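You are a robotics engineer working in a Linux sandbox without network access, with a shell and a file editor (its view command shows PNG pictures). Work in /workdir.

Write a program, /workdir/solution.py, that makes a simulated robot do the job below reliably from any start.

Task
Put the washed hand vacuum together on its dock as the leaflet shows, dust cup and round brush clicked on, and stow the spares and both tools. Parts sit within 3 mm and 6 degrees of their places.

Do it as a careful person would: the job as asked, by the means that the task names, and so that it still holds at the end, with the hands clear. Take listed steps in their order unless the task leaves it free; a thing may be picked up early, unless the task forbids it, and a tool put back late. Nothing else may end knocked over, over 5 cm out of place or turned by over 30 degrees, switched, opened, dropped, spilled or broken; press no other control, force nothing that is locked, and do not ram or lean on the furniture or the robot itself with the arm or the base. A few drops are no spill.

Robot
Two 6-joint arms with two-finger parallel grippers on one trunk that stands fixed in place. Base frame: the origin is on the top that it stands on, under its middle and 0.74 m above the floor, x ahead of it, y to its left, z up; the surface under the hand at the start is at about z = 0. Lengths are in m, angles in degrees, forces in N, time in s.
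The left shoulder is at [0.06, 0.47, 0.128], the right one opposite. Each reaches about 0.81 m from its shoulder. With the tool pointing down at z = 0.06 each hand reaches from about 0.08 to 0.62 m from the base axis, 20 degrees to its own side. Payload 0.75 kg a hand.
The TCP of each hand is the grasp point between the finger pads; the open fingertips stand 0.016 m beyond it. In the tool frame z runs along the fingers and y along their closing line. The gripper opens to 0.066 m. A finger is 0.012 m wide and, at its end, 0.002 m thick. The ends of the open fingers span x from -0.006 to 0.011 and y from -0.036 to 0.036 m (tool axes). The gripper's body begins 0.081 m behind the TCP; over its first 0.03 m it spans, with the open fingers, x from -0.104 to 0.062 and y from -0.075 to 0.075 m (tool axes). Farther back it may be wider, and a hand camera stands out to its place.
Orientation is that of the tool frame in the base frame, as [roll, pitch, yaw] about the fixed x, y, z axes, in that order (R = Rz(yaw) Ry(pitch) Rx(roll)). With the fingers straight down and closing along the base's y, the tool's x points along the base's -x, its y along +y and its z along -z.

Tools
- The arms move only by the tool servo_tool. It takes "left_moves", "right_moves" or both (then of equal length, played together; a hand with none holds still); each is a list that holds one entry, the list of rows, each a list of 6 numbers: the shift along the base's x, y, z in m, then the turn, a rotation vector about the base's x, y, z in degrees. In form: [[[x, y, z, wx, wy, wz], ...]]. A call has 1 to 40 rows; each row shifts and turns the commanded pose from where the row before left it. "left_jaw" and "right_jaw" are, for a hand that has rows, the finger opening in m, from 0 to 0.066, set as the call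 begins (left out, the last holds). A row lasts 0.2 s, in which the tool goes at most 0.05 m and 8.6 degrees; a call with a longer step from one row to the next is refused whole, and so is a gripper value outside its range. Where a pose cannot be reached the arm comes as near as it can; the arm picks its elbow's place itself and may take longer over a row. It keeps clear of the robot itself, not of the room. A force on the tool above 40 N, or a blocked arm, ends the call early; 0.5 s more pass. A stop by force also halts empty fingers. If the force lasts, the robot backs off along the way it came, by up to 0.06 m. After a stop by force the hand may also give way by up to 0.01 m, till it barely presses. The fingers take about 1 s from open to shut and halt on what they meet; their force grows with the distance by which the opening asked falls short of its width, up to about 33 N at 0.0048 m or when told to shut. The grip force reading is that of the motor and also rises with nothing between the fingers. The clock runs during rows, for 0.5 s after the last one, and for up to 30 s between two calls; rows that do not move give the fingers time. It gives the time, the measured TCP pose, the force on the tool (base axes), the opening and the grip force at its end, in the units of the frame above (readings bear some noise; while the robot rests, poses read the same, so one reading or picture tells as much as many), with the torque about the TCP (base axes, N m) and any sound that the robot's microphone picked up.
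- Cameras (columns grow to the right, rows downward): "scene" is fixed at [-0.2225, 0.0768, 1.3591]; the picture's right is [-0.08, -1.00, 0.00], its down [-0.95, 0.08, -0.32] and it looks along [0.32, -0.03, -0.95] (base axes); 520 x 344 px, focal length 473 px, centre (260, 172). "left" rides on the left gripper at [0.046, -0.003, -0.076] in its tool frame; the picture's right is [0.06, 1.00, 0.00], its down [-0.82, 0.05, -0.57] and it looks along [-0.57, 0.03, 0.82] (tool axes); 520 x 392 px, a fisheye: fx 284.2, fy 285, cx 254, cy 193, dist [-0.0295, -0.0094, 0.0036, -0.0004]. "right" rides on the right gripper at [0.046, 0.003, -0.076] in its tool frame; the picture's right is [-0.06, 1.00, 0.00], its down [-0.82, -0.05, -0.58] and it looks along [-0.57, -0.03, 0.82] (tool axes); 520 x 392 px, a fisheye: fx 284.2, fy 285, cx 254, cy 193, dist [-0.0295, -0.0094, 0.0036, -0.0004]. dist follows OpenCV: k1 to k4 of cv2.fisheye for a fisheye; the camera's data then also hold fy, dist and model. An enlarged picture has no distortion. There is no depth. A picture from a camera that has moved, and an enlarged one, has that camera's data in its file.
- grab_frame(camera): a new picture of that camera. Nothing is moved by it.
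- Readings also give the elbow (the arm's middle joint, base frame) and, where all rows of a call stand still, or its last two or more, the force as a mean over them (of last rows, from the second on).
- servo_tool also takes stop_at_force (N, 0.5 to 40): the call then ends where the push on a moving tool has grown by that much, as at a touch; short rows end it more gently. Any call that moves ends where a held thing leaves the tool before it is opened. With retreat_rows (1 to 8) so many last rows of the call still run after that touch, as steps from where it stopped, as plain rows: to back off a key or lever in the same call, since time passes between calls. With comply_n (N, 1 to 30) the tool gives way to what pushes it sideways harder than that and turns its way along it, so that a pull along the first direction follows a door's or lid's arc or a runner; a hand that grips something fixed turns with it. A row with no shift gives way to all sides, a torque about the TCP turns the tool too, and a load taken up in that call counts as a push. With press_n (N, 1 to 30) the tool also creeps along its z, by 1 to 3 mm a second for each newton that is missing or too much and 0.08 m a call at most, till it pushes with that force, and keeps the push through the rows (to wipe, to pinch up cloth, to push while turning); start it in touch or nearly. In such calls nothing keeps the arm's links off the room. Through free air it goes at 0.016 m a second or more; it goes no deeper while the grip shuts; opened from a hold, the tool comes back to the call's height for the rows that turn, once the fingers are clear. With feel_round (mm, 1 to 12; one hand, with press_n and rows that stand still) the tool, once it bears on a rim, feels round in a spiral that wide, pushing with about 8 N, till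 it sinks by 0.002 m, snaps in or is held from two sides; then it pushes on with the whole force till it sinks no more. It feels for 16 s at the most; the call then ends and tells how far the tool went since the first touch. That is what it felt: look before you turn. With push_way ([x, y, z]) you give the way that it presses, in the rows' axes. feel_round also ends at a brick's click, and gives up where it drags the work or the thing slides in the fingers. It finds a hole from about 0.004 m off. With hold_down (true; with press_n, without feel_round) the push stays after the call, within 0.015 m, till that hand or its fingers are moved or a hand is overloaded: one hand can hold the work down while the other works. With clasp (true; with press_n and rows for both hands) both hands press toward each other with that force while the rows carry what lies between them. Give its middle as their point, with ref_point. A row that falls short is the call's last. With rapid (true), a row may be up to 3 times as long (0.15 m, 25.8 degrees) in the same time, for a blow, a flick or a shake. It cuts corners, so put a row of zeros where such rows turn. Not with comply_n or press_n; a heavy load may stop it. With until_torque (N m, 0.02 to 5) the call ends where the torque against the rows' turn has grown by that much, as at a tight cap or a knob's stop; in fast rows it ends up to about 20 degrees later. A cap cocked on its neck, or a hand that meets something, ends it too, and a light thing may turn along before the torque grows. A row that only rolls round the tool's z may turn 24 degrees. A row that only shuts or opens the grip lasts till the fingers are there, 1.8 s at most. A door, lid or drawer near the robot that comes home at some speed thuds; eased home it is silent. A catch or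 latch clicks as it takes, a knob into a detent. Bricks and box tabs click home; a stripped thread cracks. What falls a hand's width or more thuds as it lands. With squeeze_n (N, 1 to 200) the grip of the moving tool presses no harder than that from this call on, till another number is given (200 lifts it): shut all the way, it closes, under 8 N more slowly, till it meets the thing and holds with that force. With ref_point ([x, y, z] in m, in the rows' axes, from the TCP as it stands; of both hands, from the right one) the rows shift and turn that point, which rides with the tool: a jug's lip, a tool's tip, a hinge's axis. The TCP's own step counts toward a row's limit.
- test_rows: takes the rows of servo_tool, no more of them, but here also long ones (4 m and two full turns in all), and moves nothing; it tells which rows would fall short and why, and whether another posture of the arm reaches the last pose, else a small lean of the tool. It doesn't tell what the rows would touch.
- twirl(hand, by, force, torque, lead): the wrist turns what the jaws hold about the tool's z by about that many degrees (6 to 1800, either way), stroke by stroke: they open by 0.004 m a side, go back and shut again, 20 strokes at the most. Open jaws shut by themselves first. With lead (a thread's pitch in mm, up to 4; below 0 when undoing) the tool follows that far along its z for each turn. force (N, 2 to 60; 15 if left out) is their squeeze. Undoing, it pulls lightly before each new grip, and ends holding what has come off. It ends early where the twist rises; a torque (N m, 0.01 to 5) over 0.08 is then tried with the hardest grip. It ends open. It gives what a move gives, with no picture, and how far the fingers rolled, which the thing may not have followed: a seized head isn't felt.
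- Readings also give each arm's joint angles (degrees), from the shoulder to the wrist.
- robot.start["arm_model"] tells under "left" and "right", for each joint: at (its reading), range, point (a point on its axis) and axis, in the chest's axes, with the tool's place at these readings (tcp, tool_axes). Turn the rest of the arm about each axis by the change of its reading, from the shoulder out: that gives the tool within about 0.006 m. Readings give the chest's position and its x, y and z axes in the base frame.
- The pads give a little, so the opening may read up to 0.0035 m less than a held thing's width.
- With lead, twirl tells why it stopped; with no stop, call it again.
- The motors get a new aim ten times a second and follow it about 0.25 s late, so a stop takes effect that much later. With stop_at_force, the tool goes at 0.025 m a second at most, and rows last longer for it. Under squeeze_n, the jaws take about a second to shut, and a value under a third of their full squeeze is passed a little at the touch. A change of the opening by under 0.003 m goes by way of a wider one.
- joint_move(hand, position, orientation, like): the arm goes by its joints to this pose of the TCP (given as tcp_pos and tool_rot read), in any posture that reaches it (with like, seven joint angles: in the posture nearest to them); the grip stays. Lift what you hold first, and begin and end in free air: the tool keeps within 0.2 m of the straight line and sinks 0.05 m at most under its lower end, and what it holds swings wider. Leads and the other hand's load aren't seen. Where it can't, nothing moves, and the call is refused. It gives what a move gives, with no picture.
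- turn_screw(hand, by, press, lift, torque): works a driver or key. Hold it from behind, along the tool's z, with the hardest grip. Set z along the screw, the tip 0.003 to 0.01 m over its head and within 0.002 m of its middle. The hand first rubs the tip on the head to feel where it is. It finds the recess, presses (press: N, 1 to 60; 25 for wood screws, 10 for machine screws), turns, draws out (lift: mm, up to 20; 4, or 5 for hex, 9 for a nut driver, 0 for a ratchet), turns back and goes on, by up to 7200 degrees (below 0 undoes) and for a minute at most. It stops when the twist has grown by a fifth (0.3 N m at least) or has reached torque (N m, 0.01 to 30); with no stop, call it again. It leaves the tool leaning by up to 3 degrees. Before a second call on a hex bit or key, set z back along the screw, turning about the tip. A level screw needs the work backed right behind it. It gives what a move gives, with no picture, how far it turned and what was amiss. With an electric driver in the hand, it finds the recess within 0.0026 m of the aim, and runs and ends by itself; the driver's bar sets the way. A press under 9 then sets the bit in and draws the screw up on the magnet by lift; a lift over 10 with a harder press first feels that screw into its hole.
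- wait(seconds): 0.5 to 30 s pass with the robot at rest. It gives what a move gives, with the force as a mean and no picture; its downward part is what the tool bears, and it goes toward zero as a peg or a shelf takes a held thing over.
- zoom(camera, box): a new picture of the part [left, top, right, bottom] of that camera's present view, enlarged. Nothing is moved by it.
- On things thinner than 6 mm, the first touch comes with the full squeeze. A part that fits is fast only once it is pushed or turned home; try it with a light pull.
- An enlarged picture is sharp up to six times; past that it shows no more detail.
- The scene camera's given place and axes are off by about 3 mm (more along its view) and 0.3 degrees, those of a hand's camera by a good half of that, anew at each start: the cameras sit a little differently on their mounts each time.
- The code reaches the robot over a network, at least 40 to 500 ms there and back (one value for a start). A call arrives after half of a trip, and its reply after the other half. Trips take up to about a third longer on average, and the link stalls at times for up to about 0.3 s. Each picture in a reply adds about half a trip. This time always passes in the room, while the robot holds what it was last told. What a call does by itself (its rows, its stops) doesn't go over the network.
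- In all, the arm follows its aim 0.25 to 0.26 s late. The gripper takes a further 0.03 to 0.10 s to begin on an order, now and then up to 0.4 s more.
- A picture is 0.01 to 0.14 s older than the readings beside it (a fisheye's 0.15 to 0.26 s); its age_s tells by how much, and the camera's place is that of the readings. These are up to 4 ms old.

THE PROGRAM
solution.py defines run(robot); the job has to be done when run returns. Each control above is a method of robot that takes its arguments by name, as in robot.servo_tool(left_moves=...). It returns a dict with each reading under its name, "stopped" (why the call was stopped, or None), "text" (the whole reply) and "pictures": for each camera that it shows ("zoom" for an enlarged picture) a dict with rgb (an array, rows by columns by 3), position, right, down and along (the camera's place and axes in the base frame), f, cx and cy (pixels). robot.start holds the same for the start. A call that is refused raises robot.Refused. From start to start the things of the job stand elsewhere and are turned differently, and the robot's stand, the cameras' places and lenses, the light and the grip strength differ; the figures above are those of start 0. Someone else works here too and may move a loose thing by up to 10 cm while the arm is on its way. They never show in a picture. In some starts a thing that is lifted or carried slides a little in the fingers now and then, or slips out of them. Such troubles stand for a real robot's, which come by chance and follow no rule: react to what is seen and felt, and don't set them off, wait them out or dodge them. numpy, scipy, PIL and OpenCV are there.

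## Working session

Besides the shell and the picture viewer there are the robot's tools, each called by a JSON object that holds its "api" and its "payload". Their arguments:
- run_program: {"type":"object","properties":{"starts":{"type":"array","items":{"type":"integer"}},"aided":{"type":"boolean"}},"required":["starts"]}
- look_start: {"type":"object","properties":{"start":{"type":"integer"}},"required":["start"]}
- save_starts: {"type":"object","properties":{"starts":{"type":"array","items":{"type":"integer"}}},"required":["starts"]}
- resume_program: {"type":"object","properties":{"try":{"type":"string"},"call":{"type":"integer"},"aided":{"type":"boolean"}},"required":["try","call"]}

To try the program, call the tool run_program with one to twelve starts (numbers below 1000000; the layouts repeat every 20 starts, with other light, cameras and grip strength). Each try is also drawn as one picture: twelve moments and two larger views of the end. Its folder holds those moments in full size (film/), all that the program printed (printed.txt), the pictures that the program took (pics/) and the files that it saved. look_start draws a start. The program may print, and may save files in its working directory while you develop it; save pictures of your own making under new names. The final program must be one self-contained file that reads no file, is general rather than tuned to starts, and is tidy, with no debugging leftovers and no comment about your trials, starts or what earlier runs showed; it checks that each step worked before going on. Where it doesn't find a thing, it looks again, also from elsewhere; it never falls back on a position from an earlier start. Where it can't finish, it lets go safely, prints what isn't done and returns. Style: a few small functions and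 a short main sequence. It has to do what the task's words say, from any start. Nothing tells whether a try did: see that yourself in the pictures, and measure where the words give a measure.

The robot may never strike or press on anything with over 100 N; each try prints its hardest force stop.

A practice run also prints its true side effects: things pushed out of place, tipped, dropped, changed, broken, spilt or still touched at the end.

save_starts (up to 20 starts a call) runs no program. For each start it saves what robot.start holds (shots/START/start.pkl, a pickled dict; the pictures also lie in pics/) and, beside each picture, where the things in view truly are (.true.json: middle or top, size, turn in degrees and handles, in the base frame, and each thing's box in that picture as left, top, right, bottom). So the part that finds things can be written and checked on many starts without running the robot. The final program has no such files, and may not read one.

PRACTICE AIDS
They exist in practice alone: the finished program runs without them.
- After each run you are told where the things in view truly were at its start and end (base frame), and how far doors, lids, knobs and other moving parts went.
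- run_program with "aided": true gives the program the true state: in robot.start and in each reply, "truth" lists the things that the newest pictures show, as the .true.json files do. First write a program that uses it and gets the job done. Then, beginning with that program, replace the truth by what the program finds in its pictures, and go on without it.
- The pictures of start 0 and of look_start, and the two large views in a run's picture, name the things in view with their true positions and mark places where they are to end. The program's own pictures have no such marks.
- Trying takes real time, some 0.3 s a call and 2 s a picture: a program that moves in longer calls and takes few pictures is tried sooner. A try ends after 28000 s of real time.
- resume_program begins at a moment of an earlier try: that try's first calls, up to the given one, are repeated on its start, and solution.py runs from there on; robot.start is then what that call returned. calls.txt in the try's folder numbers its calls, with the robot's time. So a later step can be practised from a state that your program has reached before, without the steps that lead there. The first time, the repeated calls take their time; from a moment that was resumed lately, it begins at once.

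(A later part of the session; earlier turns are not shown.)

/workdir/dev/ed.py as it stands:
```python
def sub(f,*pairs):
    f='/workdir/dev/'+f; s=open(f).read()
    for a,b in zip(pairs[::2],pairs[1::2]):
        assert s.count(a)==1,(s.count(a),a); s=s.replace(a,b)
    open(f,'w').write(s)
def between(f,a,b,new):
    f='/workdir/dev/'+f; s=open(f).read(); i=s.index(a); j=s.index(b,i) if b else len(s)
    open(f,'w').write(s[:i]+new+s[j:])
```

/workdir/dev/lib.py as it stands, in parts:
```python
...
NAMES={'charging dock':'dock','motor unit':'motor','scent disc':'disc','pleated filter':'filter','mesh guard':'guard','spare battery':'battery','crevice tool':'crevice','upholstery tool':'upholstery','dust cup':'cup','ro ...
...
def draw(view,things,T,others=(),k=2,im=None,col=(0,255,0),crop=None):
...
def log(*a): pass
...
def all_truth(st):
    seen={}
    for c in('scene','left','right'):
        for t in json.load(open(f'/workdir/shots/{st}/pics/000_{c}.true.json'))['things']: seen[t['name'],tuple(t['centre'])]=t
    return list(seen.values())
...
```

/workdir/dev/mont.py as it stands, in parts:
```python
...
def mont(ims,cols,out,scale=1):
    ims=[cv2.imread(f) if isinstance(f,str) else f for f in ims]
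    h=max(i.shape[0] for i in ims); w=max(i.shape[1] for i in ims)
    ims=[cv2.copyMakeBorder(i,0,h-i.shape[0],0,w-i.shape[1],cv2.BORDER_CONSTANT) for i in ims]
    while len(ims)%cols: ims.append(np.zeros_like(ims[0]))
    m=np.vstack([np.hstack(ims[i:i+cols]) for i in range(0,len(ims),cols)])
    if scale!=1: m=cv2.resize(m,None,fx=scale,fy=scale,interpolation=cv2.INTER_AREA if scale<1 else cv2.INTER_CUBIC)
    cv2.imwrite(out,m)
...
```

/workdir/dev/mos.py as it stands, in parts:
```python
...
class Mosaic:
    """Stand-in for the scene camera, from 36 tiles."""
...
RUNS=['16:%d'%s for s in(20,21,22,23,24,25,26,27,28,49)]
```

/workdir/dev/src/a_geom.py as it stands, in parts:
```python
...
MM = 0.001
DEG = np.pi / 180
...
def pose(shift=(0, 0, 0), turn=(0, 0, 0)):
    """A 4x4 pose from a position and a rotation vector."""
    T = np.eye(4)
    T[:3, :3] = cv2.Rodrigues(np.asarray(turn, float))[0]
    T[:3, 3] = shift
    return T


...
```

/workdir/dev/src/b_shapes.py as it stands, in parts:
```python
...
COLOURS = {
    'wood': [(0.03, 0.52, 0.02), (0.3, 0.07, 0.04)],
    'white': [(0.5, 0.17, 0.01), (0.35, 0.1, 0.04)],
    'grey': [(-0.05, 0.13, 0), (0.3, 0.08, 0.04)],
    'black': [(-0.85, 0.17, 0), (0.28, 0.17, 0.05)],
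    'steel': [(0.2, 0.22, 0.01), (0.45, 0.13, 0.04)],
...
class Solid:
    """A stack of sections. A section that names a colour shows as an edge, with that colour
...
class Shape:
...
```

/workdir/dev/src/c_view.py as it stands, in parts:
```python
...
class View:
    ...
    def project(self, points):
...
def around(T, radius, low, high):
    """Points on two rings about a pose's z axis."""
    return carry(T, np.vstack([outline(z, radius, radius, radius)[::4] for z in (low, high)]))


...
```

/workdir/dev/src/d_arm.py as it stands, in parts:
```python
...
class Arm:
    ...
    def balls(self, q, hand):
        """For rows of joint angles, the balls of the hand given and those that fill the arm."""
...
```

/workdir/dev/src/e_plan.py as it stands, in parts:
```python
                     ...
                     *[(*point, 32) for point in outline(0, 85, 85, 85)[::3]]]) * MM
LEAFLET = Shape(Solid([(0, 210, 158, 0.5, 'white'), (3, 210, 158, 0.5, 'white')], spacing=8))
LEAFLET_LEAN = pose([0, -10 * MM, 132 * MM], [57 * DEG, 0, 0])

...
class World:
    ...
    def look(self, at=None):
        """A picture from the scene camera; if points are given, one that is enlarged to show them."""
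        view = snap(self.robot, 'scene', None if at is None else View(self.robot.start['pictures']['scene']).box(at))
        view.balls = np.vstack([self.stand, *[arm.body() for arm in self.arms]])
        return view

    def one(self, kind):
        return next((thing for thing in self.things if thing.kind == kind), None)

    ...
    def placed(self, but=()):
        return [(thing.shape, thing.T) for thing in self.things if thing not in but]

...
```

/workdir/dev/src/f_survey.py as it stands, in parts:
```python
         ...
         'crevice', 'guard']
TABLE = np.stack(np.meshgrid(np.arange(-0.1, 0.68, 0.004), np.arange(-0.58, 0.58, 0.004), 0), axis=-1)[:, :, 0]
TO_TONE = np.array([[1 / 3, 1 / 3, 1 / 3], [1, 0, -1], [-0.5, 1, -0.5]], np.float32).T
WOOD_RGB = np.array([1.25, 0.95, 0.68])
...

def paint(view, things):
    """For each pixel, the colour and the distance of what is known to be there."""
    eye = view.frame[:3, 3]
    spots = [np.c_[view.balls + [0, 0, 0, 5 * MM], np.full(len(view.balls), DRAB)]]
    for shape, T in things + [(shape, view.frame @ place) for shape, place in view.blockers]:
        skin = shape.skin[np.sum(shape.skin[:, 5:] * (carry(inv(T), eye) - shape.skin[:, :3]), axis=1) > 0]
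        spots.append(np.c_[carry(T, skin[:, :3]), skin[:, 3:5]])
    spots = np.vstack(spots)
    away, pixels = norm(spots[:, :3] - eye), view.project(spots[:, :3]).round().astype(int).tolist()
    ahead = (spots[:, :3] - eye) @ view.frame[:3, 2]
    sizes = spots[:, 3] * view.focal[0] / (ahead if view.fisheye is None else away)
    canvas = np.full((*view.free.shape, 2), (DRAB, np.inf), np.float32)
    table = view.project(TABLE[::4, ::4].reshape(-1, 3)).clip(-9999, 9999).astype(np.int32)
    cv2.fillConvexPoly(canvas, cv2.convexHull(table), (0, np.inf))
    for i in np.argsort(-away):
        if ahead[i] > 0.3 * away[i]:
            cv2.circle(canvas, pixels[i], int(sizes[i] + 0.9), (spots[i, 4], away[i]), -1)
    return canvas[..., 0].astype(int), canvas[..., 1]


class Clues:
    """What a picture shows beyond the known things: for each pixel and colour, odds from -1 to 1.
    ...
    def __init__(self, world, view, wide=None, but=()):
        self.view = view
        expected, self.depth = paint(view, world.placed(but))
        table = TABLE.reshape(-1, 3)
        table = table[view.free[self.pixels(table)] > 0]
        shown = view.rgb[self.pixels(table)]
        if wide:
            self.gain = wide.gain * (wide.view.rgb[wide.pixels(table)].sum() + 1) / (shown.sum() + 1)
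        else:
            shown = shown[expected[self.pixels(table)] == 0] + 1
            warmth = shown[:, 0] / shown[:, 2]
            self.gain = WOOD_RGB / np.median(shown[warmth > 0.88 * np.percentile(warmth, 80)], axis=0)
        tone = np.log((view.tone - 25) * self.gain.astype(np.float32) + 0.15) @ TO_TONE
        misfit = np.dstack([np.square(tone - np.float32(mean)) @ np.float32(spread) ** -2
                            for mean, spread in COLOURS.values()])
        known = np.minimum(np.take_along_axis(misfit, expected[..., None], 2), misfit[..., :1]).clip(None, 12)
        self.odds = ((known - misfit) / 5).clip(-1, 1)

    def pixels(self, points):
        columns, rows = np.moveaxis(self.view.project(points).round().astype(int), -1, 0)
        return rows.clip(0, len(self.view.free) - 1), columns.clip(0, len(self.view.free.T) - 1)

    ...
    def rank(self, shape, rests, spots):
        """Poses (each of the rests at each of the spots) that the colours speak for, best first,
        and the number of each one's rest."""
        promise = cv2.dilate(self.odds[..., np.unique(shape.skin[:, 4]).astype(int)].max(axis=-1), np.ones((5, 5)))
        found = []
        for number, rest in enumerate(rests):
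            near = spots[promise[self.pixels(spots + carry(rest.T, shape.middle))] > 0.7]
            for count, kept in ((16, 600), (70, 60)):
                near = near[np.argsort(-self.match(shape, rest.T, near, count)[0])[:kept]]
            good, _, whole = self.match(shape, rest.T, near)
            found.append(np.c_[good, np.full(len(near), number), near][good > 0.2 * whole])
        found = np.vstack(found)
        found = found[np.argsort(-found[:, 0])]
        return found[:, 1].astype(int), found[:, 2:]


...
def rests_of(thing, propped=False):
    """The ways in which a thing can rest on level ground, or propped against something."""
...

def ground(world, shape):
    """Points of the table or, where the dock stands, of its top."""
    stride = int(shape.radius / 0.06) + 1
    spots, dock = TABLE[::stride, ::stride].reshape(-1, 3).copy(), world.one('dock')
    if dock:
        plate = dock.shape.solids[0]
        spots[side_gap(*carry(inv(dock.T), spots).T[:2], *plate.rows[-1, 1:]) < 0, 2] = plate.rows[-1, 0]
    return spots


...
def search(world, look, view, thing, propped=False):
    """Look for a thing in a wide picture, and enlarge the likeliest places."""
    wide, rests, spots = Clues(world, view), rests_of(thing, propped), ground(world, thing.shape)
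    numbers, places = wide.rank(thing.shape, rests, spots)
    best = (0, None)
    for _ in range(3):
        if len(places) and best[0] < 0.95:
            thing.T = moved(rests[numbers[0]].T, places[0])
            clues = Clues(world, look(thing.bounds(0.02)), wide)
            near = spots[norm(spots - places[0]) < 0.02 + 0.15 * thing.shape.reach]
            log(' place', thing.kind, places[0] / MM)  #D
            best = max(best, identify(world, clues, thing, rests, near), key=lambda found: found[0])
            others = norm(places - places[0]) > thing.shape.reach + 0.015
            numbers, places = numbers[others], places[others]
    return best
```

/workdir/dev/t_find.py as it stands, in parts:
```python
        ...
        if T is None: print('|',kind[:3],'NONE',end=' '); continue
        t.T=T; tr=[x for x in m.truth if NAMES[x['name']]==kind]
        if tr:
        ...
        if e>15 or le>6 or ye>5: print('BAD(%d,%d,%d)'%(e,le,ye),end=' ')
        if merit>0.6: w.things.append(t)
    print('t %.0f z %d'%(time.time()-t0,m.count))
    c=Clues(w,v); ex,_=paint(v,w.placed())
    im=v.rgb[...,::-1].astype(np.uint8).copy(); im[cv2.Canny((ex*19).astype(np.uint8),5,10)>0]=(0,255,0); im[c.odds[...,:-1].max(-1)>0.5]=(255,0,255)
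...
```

View /tmp/m.png

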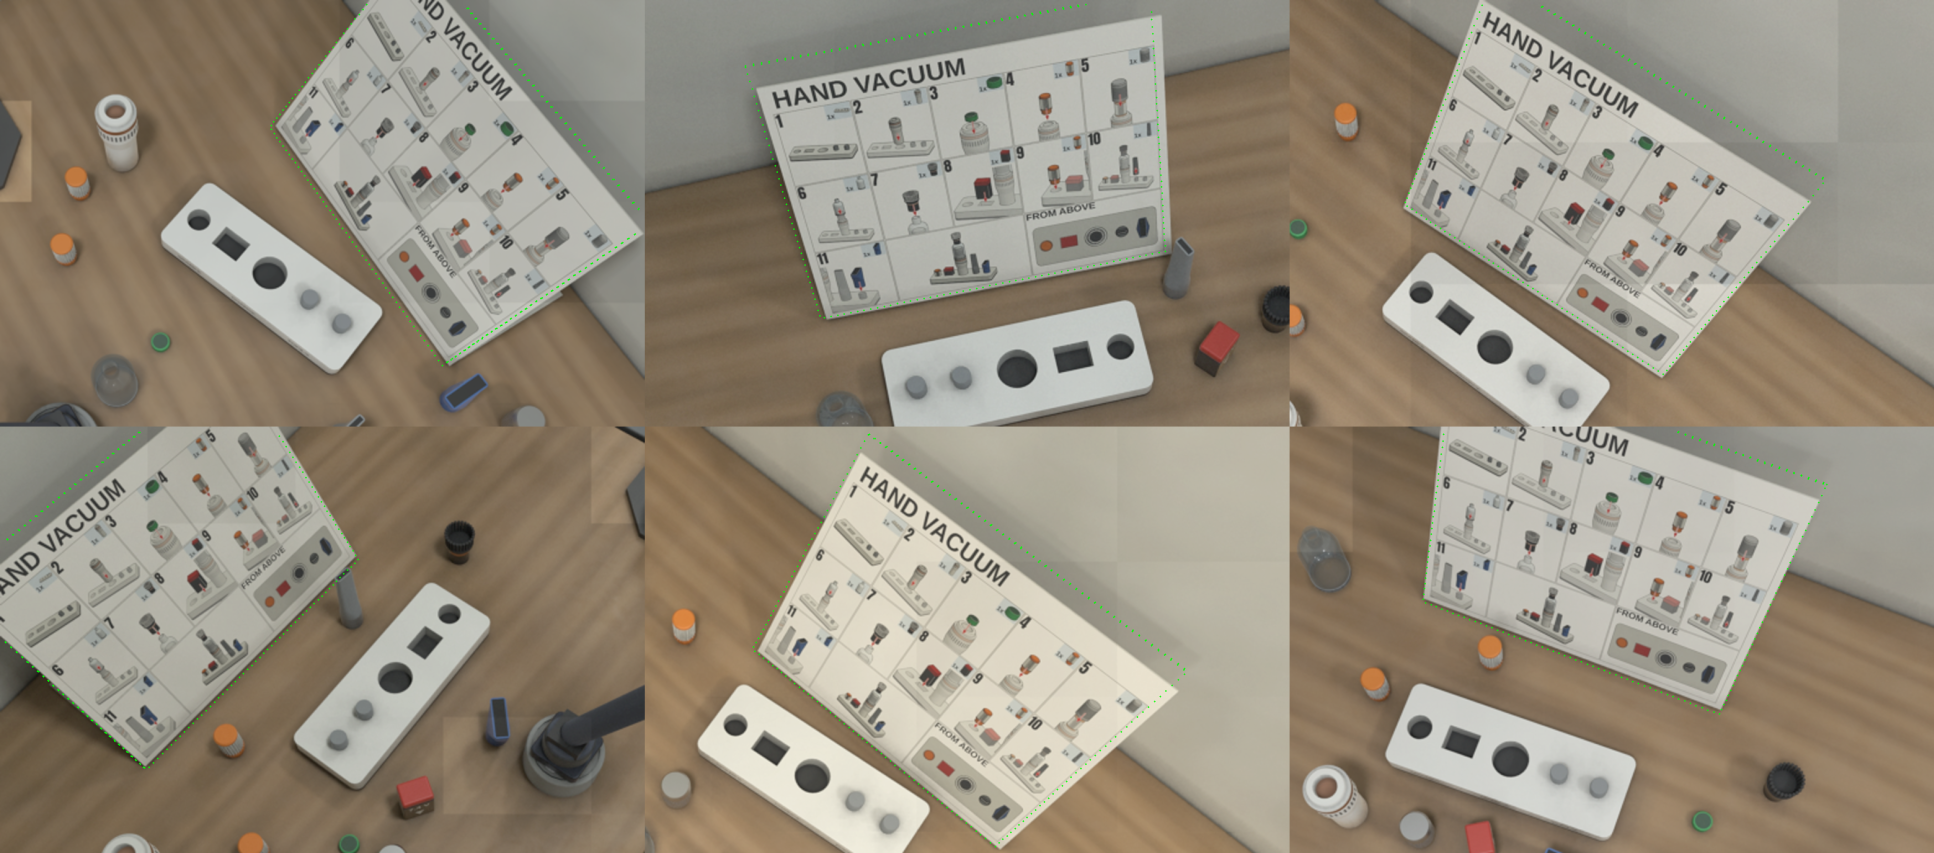

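```bash
cd /workdir/dev; cat > /tmp/e.py <<'E'
import sys; sys.path.insert(0,'/workdir/dev')
from ed import *
sub('src/e_plan.py',"Solid([(0, 210, 158, 0.5, 'white'), (3, 210, 158, 0.5, 'white')], spacing=8)","Solid([(0, 210, 149, 0.5), (1.5, 210, 149, 0.5, 'white')], spacing=8)",
"pose([0, -10 * MM, 132 * MM], [57 * DEG, 0, 0])","pose([0, -25 * MM, 132 * MM], [62 * DEG, 0, 0])")
sub('t_find.py',"tr=[x for x in m.truth if NAMES[x['name']]==kind]","tr=[x for x in m.truth if NAMES[x['name']]==kind] or [dict(x,centre=x['centre']-np.array([0.025,0,0])*(kind=='leaflet')) for x in all_truth(r[3:]) if NAMES[x['name']]==kind]")
E
python3 /tmp/e.py; export OPENBLAS_NUM_THREADS=1; timeout 500 python3 -u t_find.py before > /tmp/b.txt 2>&1 & timeout 500 python3 -u t_find.py after > /tmp/a.txt 2>&1; wait; cat /tmp/b.txt /tmp/a.txt
```

```text
16:20 | lea 0.80 BAD(17,0,0) | doc 1.17 | mot 1.04 | bat 0.87 | uph 1.11 | fil 1.09 | fil 1.06 | dis 1.31 | bru 0.86 | cup 0.85 | cre 1.02 | gua 0.79 t 20 z 18
16:21 | lea 0.37 BAD(101,0,35) | doc 0.65 | mot 0.63 BAD(493,88,0) | bat 1.20 | uph 1.27 | fil 0.54 BAD(689,88,0) | fil 0.54 BAD(689,88,0) | dis 0.84 | bru 1.16 | cup 0.53 BAD(287,91,0) | cre 0.65 BAD(408,93,8) | gua 0.91 t 29 z 26
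16:22 | lea 0.69 | doc 1.09 | mot 0.46 BAD(823,89,0) | bat 0.56 BAD(407,89,34) | uph 1.14 | fil 0.98 | fil 0.97 | dis 1.19 | bru 0.54 BAD(778,81,0) | cup 0.58 BAD(769,90,0) | cre 0.59 BAD(659,97,20) | gua 0.60 BAD(803,90,0) t 25 z 24
16:23 | lea 0.86 | doc 1.12 | mot 1.09 | bat 0.86 | uph 1.14 | fil 1.06 | fil 1.02 | dis 1.20 | bru 0.92 | cup 0.93 | cre 0.45 BAD(967,97,24) | gua 0.81 t 24 z 22
16:24 | lea 0.91 | doc 1.17 | mot 0.82 | bat 0.83 | uph 1.24 | fil 0.98 BAD(7,178,0) | fil 0.36 BAD(284,91,0) | dis 1.25 | bru 0.90 | cup 0.91 | cre 1.08 | gua 0.84 t 21 z 23
16:25 | lea 0.84 | doc 1.05 | mot 0.48 BAD(76,88,0) | bat 1.04 | uph 1.11 | fil 0.99 | fil 0.98 | dis 1.32 | bru 0.89 | cup 0.66 | cre 0.96 | gua 0.82 t 18 z 18
16:26 | lea 0.90 | doc 1.14 | mot 1.04 | bat 0.72 | uph 1.25 | fil 1.01 | fil 1.00 | dis 1.14 | bru 0.81 BAD(5,170,0) | cup 0.84 | cre 1.02 | gua 0.90 t 16 z 18
16:27 | lea 0.81 | doc 1.21 | mot 0.59 BAD(165,179,0) | bat 0.57 BAD(742,89,2) | uph 1.25 | fil 0.94 | fil 0.37 BAD(307,91,0) | dis 1.20 | bru 0.65 BAD(627,84,0) | cup 0.84 | cre 0.53 BAD(308,0,18) | gua 0.62 BAD(242,89,0) t 26 z 28
16:28 | lea 0.86 | doc 1.13 | mot 0.40 BAD(385,86,0) | bat 0.66 BAD(435,91,68) | uph 1.09 | fil 1.02 | fil 1.03 | dis 1.19 | bru 0.57 BAD(481,81,0) | cup 0.51 BAD(523,91,0) | cre 0.70 BAD(476,96,88) | gua 0.70 BAD(304,89,0) t 26 z 24
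16:49 | lea 1.06 | doc 1.22 | mot 1.00 | bat 0.80 | uph 1.14 | fil 1.01 | fil 1.02 | dis 1.23 | bru 0.99 | cup 0.85 | cre 1.13 | gua 0.65 BAD(786,90,0) t 18 z 19
16:20 | lea 0.80 BAD(17,0,0) | doc 1.17 | mot 1.04 | bat 0.87 | uph 1.13 | fil 1.08 | fil 1.07 | dis 1.33 | bru 0.87 | cup 0.85 | cre 1.03 | gua 0.77 t 17 z 17
16:21 | lea 0.40 BAD(70,0,4) | doc 0.80 | mot 0.58 BAD(482,87,0) | bat 1.19 | uph 1.28 | fil 0.55 BAD(546,88,0) | fil 0.55 BAD(546,88,0) | dis 1.21 | bru 0.62 BAD(342,82,0) | cup 0.57 BAD(521,5,0) | cre 0.69 BAD(566,4,0) | gua 0.69 BAD(262,91,0) t 33 z 29
16:22 | lea 0.81 | doc 1.08 | mot 0.45 BAD(826,87,0) | bat 0.60 BAD(328,0,0) | uph 1.11 | fil 0.98 | fil 0.99 | dis 1.18 | bru 0.54 BAD(776,81,0) | cup 0.51 BAD(659,91,0) | cre 0.59 BAD(724,0,0) | gua 0.60 BAD(786,90,0) t 26 z 24
16:23 | lea 0.86 | doc 1.12 | mot 1.09 | bat 0.85 | uph 1.14 | fil 1.07 | fil 1.04 | dis 1.19 | bru 0.91 | cup 0.94 | cre 1.09 | gua 0.76 BAD(8,92,0) t 20 z 20
16:24 | lea 0.91 | doc 1.17 | mot 1.17 | bat 0.83 | uph 1.23 | fil 1.29 | fil 0.37 BAD(394,1,0) | dis 1.24 | bru 0.64 BAD(591,1,0) | cup 0.92 | cre 1.09 | gua 0.85 t 20 z 20
16:25 | lea 0.84 | doc 1.06 | mot 0.48 BAD(76,88,0) | bat 1.03 | uph 1.12 | fil 0.99 | fil 0.98 | dis 1.21 | bru 0.93 | cup 0.66 | cre 1.06 | gua 0.82 t 18 z 18
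16:26 | lea 0.87 | doc 1.14 | mot 1.05 | bat 0.82 | uph 1.25 | fil 1.01 | fil 1.00 | dis 1.15 | bru 0.81 | cup 0.84 | cre 1.01 | gua 0.89 t 16 z 18
16:27 | lea 0.81 | doc 1.22 | mot 0.47 BAD(132,87,0) | bat 0.55 BAD(711,87,31) | uph 1.26 | fil 0.93 | fil 0.38 BAD(231,88,0) | dis 1.23 | bru 0.57 BAD(602,81,0) | cup 0.88 | cre 0.55 BAD(309,0,26) | gua 0.61 BAD(242,90,0) t 25 z 28
16:28 | lea 0.87 | doc 1.13 | mot 0.37 BAD(77,0,0) | bat 0.62 BAD(322,90,39) | uph 1.35 | fil 1.02 | fil 1.03 | dis 1.19 | bru 0.57 BAD(486,82,0) | cup 0.53 BAD(628,92,0) | cre 1.16 | gua 0.67 BAD(344,91,0) t 21 z 23
16:49 | lea 1.06 | doc 1.22 | mot 1.00 | bat 0.78 | uph 0.95 | fil 1.23 | fil 1.02 | dis 1.25 | bru 1.00 | cup 0.86 | cre 1.13 | gua 0.65 BAD(636,0,0) t 21 z 18
```

```bash
cd /workdir/dev; cat > /tmp/a.py <<'E'
import sys; sys.path.insert(0,'/workdir/dev')
from mos import *
mont([cv2.imread('/tmp/f_%s.png'%r) for r in RUNS[1:]],3,'/tmp/m.png',1.2)
E
python3 /tmp/a.py
```

```text
(no output)
```

View /tmp/m.png

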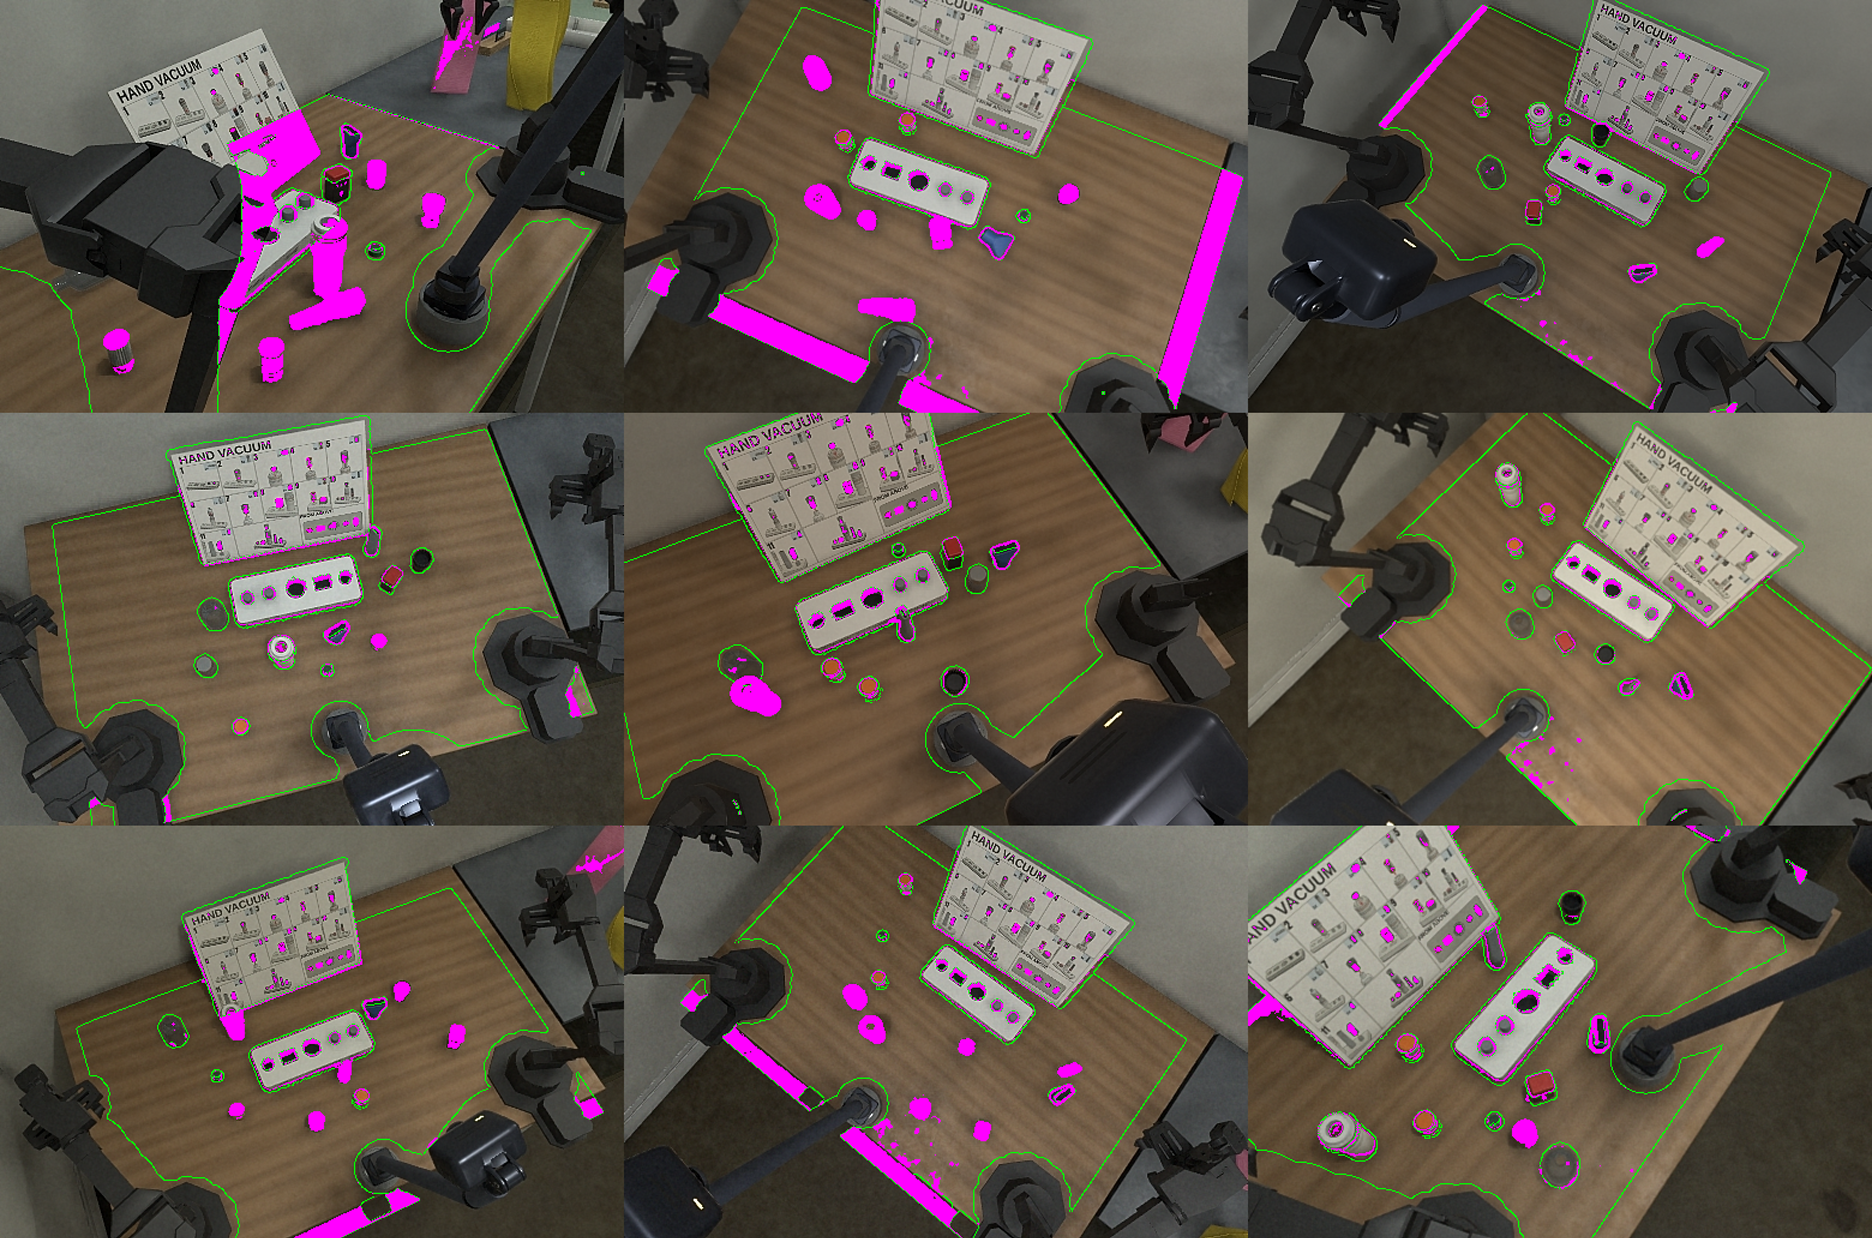

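```bash
cd /workdir/dev; cat > /tmp/e.py <<'E'
import sys; sys.path.insert(0,'/workdir/dev')
from ed import *
sub('src/b_shapes.py',"'wood': [(0.03, 0.52, 0.02), (0.3, 0.07, 0.04)]","'wood': [(0.03, 0.5, 0.02), (0.28, 0.085, 0.04)]",
"    'drab':","    'print': [(0.35, 0.14, 0.01), (0.6, 0.1, 0.04)],\n    'drab':")
sub('src/e_plan.py',"0.5, 'white')], spacing=8)","0.5, 'print')], spacing=8)")
sub('src/f_survey.py',"def paint(view, things):","def paint(view, table, things):",
"""    table = view.project(TABLE[::4, ::4].reshape(-1, 3)).clip(-9999, 9999).astype(np.int32)
    cv2.fillConvexPoly(canvas, cv2.convexHull(table), (0, np.inf))
""","""    cv2.fillConvexPoly(canvas, cv2.convexHull(view.project(table).clip(-9999, 9999).astype(np.int32)), (0, np.inf))
""",
"found.append(np.c_[good, np.full(len(near), number), near][good > 0.2 * whole])","found.append(np.c_[good / whole ** 0.7, np.full(len(near), number), near][good > 0.2 * whole])",
"""def ground(world, shape):
    \"\"\"Points of the table or, where the dock stands, of its top.\"\"\"
    stride = int(shape.radius / 0.06) + 1
    spots, dock = TABLE[::stride, ::stride].reshape(-1, 3).copy(), world.one('dock')
""","""def ground(world, table):
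    \"\"\"Points of the table or, where the dock stands, of its top.\"\"\"
    spots, dock = table.copy(), world.one('dock')
""",
"    wide, rests, spots = Clues(world, view), rests_of(thing, propped), ground(world, thing.shape)\n",
"    wide, rests = Clues(world, view), rests_of(thing, propped)\n    spots = ground(world, wide.table[::7] if thing.shape.radius > 0.1 else wide.table)\n",
"np.stack(np.meshgrid(np.arange(-0.1, 0.68, 0.004), np.arange(-0.58, 0.58, 0.004), 0), axis=-1)[:, :, 0]","np.array(list(product(range(-120, 720, 4), range(-600, 600, 4), [0]))) * MM",
)
between('src/f_survey.py',"        self.view = view\n","        known = np","""        self.view, table = view, wide.table if wide else TABLE
        shown = table[view.free[self.pixels(table)] > 0]
        rgb = view.rgb[self.pixels(shown)] + 1
        if wide:
            self.gain = wide.gain * (wide.view.rgb[wide.pixels(shown)].sum() + 1) / (rgb.sum() + 1)
        else:
            warmth = rgb[:, 0] - rgb[:, 2]
            self.gain = WOOD_RGB / np.median(rgb[warmth > 0.6 * np.percentile(warmth, 85)], axis=0)
        tone = np.log((view.tone - 25) * self.gain.astype(np.float32) + 0.15) @ TO_TONE
        misfit = np.dstack([np.square(tone - np.float32(mean)) @ np.float32(spread) ** -2
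                            for mean, spread in COLOURS.values()])
        if not wide:
            wood = shown[cv2.dilate(misfit[..., 0], np.ones((5, 5)))[self.pixels(shown)] < 5]
            low, high = np.percentile(wood, [0.2, 99.8], axis=0)
            table = table[np.all((low <= table) & (table <= high), axis=1)]
        self.table = table
        expected, self.depth = paint(view, table, world.placed(but))
""")
sub('t_find.py',"paint(v,w.placed())","paint(v,c.table,w.placed())","merit>0.6","merit>0.62")
E
python3 /tmp/e.py; export OPENBLAS_NUM_THREADS=1; timeout 500 python3 -u t_find.py before > /tmp/b.txt 2>&1 & timeout 500 python3 -u t_find.py after > /tmp/a.txt 2>&1; wait; cat /tmp/b.txt /tmp/a.txt
```

```text
16:20 | lea 0.83 BAD(17,0,0) | doc 1.17 | mot 1.03 | bat 0.87 | uph 1.11 | fil 1.08 | fil 1.06 | dis 1.31 | bru 0.86 | cup 0.85 | cre 1.02 | gua 0.75 t 15 z 15
16:21 | lea 0.35 BAD(69,0,21) | doc 0.46 BAD(289,0,3) | mot 0.64 BAD(495,88,0) | bat 1.19 | uph 1.27 | fil 0.48 BAD(265,92,0) | fil 0.48 BAD(265,92,0) | dis 0.84 | bru 0.62 BAD(279,80,0) | cup 0.55 BAD(241,91,0) | cre 0.71 BAD(431,98,79) | gua 0.67 BAD(167,90,0) t 30 z 28
16:22 | lea 0.87 | doc 1.09 | mot 0.91 | bat 0.86 | uph 1.14 | fil 0.97 | fil 0.98 | dis 1.19 | bru 0.78 | cup 0.89 | cre 1.02 | gua 0.92 t 18 z 17
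16:23 | lea 0.88 | doc 1.12 | mot 1.07 | bat 0.85 | uph 1.14 | fil 1.06 | fil 1.01 | dis 1.20 | bru 0.91 | cup 0.92 | cre 1.10 | gua 0.78 t 18 z 17
16:24 | lea 0.92 | doc 1.17 | mot 0.79 | bat 0.83 | uph 1.24 | fil 0.98 BAD(7,178,0) | fil 0.97 | dis 1.25 | bru 0.90 | cup 0.90 | cre 1.07 | gua 0.82 t 18 z 19
16:25 | lea 0.87 | doc 1.05 | mot 0.44 BAD(86,179,0) | bat 1.04 | uph 1.11 | fil 0.99 | fil 0.98 | dis 1.32 | bru 0.89 | cup 0.62 | cre 0.96 | gua 0.79 t 21 z 17
16:26 | lea 0.48 BAD(23,0,3) | doc 1.13 | mot 0.60 BAD(357,86,0) | bat 0.70 | uph 1.25 | fil 1.00 | fil 1.01 | dis 1.15 | bru 0.80 BAD(5,170,0) | cup 0.82 | cre 0.66 BAD(421,95,12) | gua 0.71 BAD(494,90,0) t 24 z 23
16:27 | lea 0.87 | doc 1.22 | mot 0.88 | bat 1.00 | uph 1.25 | fil 1.02 | fil 0.91 | dis 1.21 | bru 1.00 | cup 0.90 | cre 1.04 | gua 0.94 t 17 z 18
16:28 | lea 0.93 | doc 1.13 | mot 0.90 | bat 0.85 | uph 1.10 | fil 1.01 | fil 1.03 | dis 1.20 | bru 0.91 | cup 0.91 | cre 1.07 | gua 1.11 t 16 z 17
16:49 | lea 1.02 | doc 1.21 | mot 0.98 | bat 0.80 | uph 1.14 | fil 1.00 | fil 1.01 | dis 1.24 | bru 1.00 | cup 0.84 | cre 1.12 | gua 0.93 t 17 z 15
16:20 | lea 0.83 BAD(17,0,0) | doc 1.17 | mot 1.02 | bat 0.86 | uph 1.13 | fil 1.08 | fil 1.06 | dis 1.33 | bru 0.85 | cup 0.85 | cre 1.02 | gua 0.72 t 15 z 15
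16:21 | lea 0.39 BAD(147,0,12) | doc 0.81 | mot 0.57 BAD(424,86,0) | bat 1.19 | uph 1.27 | fil 0.61 BAD(590,89,0) | fil 0.61 BAD(590,89,0) | dis 1.21 | bru 1.16 | cup 0.63 BAD(352,0,0) | cre 0.69 BAD(544,3,0) | gua 0.72 BAD(290,89,0) t 31 z 28
16:22 | lea 0.87 | doc 1.08 | mot 0.91 | bat 1.04 | uph 1.11 | fil 0.97 | fil 0.98 | dis 1.19 | bru 0.79 | cup 0.89 | cre 1.03 | gua 0.90 t 16 z 18
16:23 | lea 0.88 | doc 1.12 | mot 1.08 | bat 0.85 | uph 1.14 | fil 1.06 | fil 1.04 | dis 1.20 | bru 0.91 | cup 0.93 | cre 1.09 | gua 0.74 BAD(9,92,0) t 18 z 18
16:24 | lea 0.92 | doc 1.17 | mot 1.17 | bat 0.83 | uph 1.23 | fil 1.29 | fil 0.97 | dis 1.24 | bru 1.03 | cup 0.90 | cre 1.07 | gua 0.81 t 19 z 16
16:25 | lea 0.87 | doc 1.06 | mot 0.45 BAD(76,88,0) | bat 1.04 | uph 1.12 | fil 0.99 | fil 0.98 | dis 1.25 | bru 0.93 | cup 0.65 | cre 1.06 | gua 0.79 t 19 z 17
16:26 | lea 0.42 BAD(44,0,6) | doc 1.13 | mot 0.59 BAD(306,84,0) | bat 0.76 BAD(21,85,0) | uph 1.25 | fil 1.00 | fil 0.99 | dis 1.15 | bru 0.80 | cup 0.83 | cre 0.68 BAD(412,91,54) | gua 0.71 BAD(396,0,0) t 24 z 23
16:27 | lea 0.87 | doc 1.22 | mot 0.88 | bat 0.98 | uph 1.26 | fil 1.03 | fil 0.92 | dis 1.23 | bru 1.00 | cup 0.88 | cre 1.07 | gua 0.96 t 18 z 18
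16:28 | lea 0.93 | doc 1.13 | mot 0.89 | bat 0.80 | uph 1.35 | fil 1.02 | fil 1.03 | dis 1.20 | bru 0.90 | cup 0.90 | cre 1.16 | gua 1.09 t 17 z 18
16:49 | lea 1.02 | doc 1.21 | mot 0.97 | bat 0.78 | uph 0.96 | fil 1.23 | fil 1.01 | dis 1.25 | bru 1.00 | cup 0.85 | cre 1.11 | gua 0.54 BAD(8,89,0) t 16 z 16
```

```bash
cd /workdir/dev; export OPENBLAS_NUM_THREADS=1; cat > /tmp/a.py <<'E'
import sys; sys.path.insert(0,'/workdir/dev')
from mos import *
ims=[]
MF=Shape(Solid([(0,48,'drab'),(38,48,'drab'),(38.01,38),(60,38),(95,30,'drab')],spacing=5))
AF=Shape(Solid([(0,102,'drab'),(20,102,'drab'),(20.01,50),(75,50,'drab'),(150,45,'drab')],spacing=5),Solid([(0,68,46,15,'drab'),(45,68,46,15,'drab')],x=-130,spacing=5))
for r in('16:21','16:24','16:49','16:26'):
    m=Mosaic(r,'before'); w=World(m)
    for S,T in ((MF,np.eye(4)),(AF,pose(w.arms[r!='16:26'].shoulder*[1,1,0]))):
        z=w.look(around(T,S.radius,0,0.12)); z.balls=z.balls[:0]; z.rgb=255*(z.rgb/255)**0.7; ims.append(draw(z,[(S,np.eye(4))],T))
mont(ims,4,'/tmp/m.png',0.47)
E
python3 /tmp/a.py
```

```text
(no output)
```

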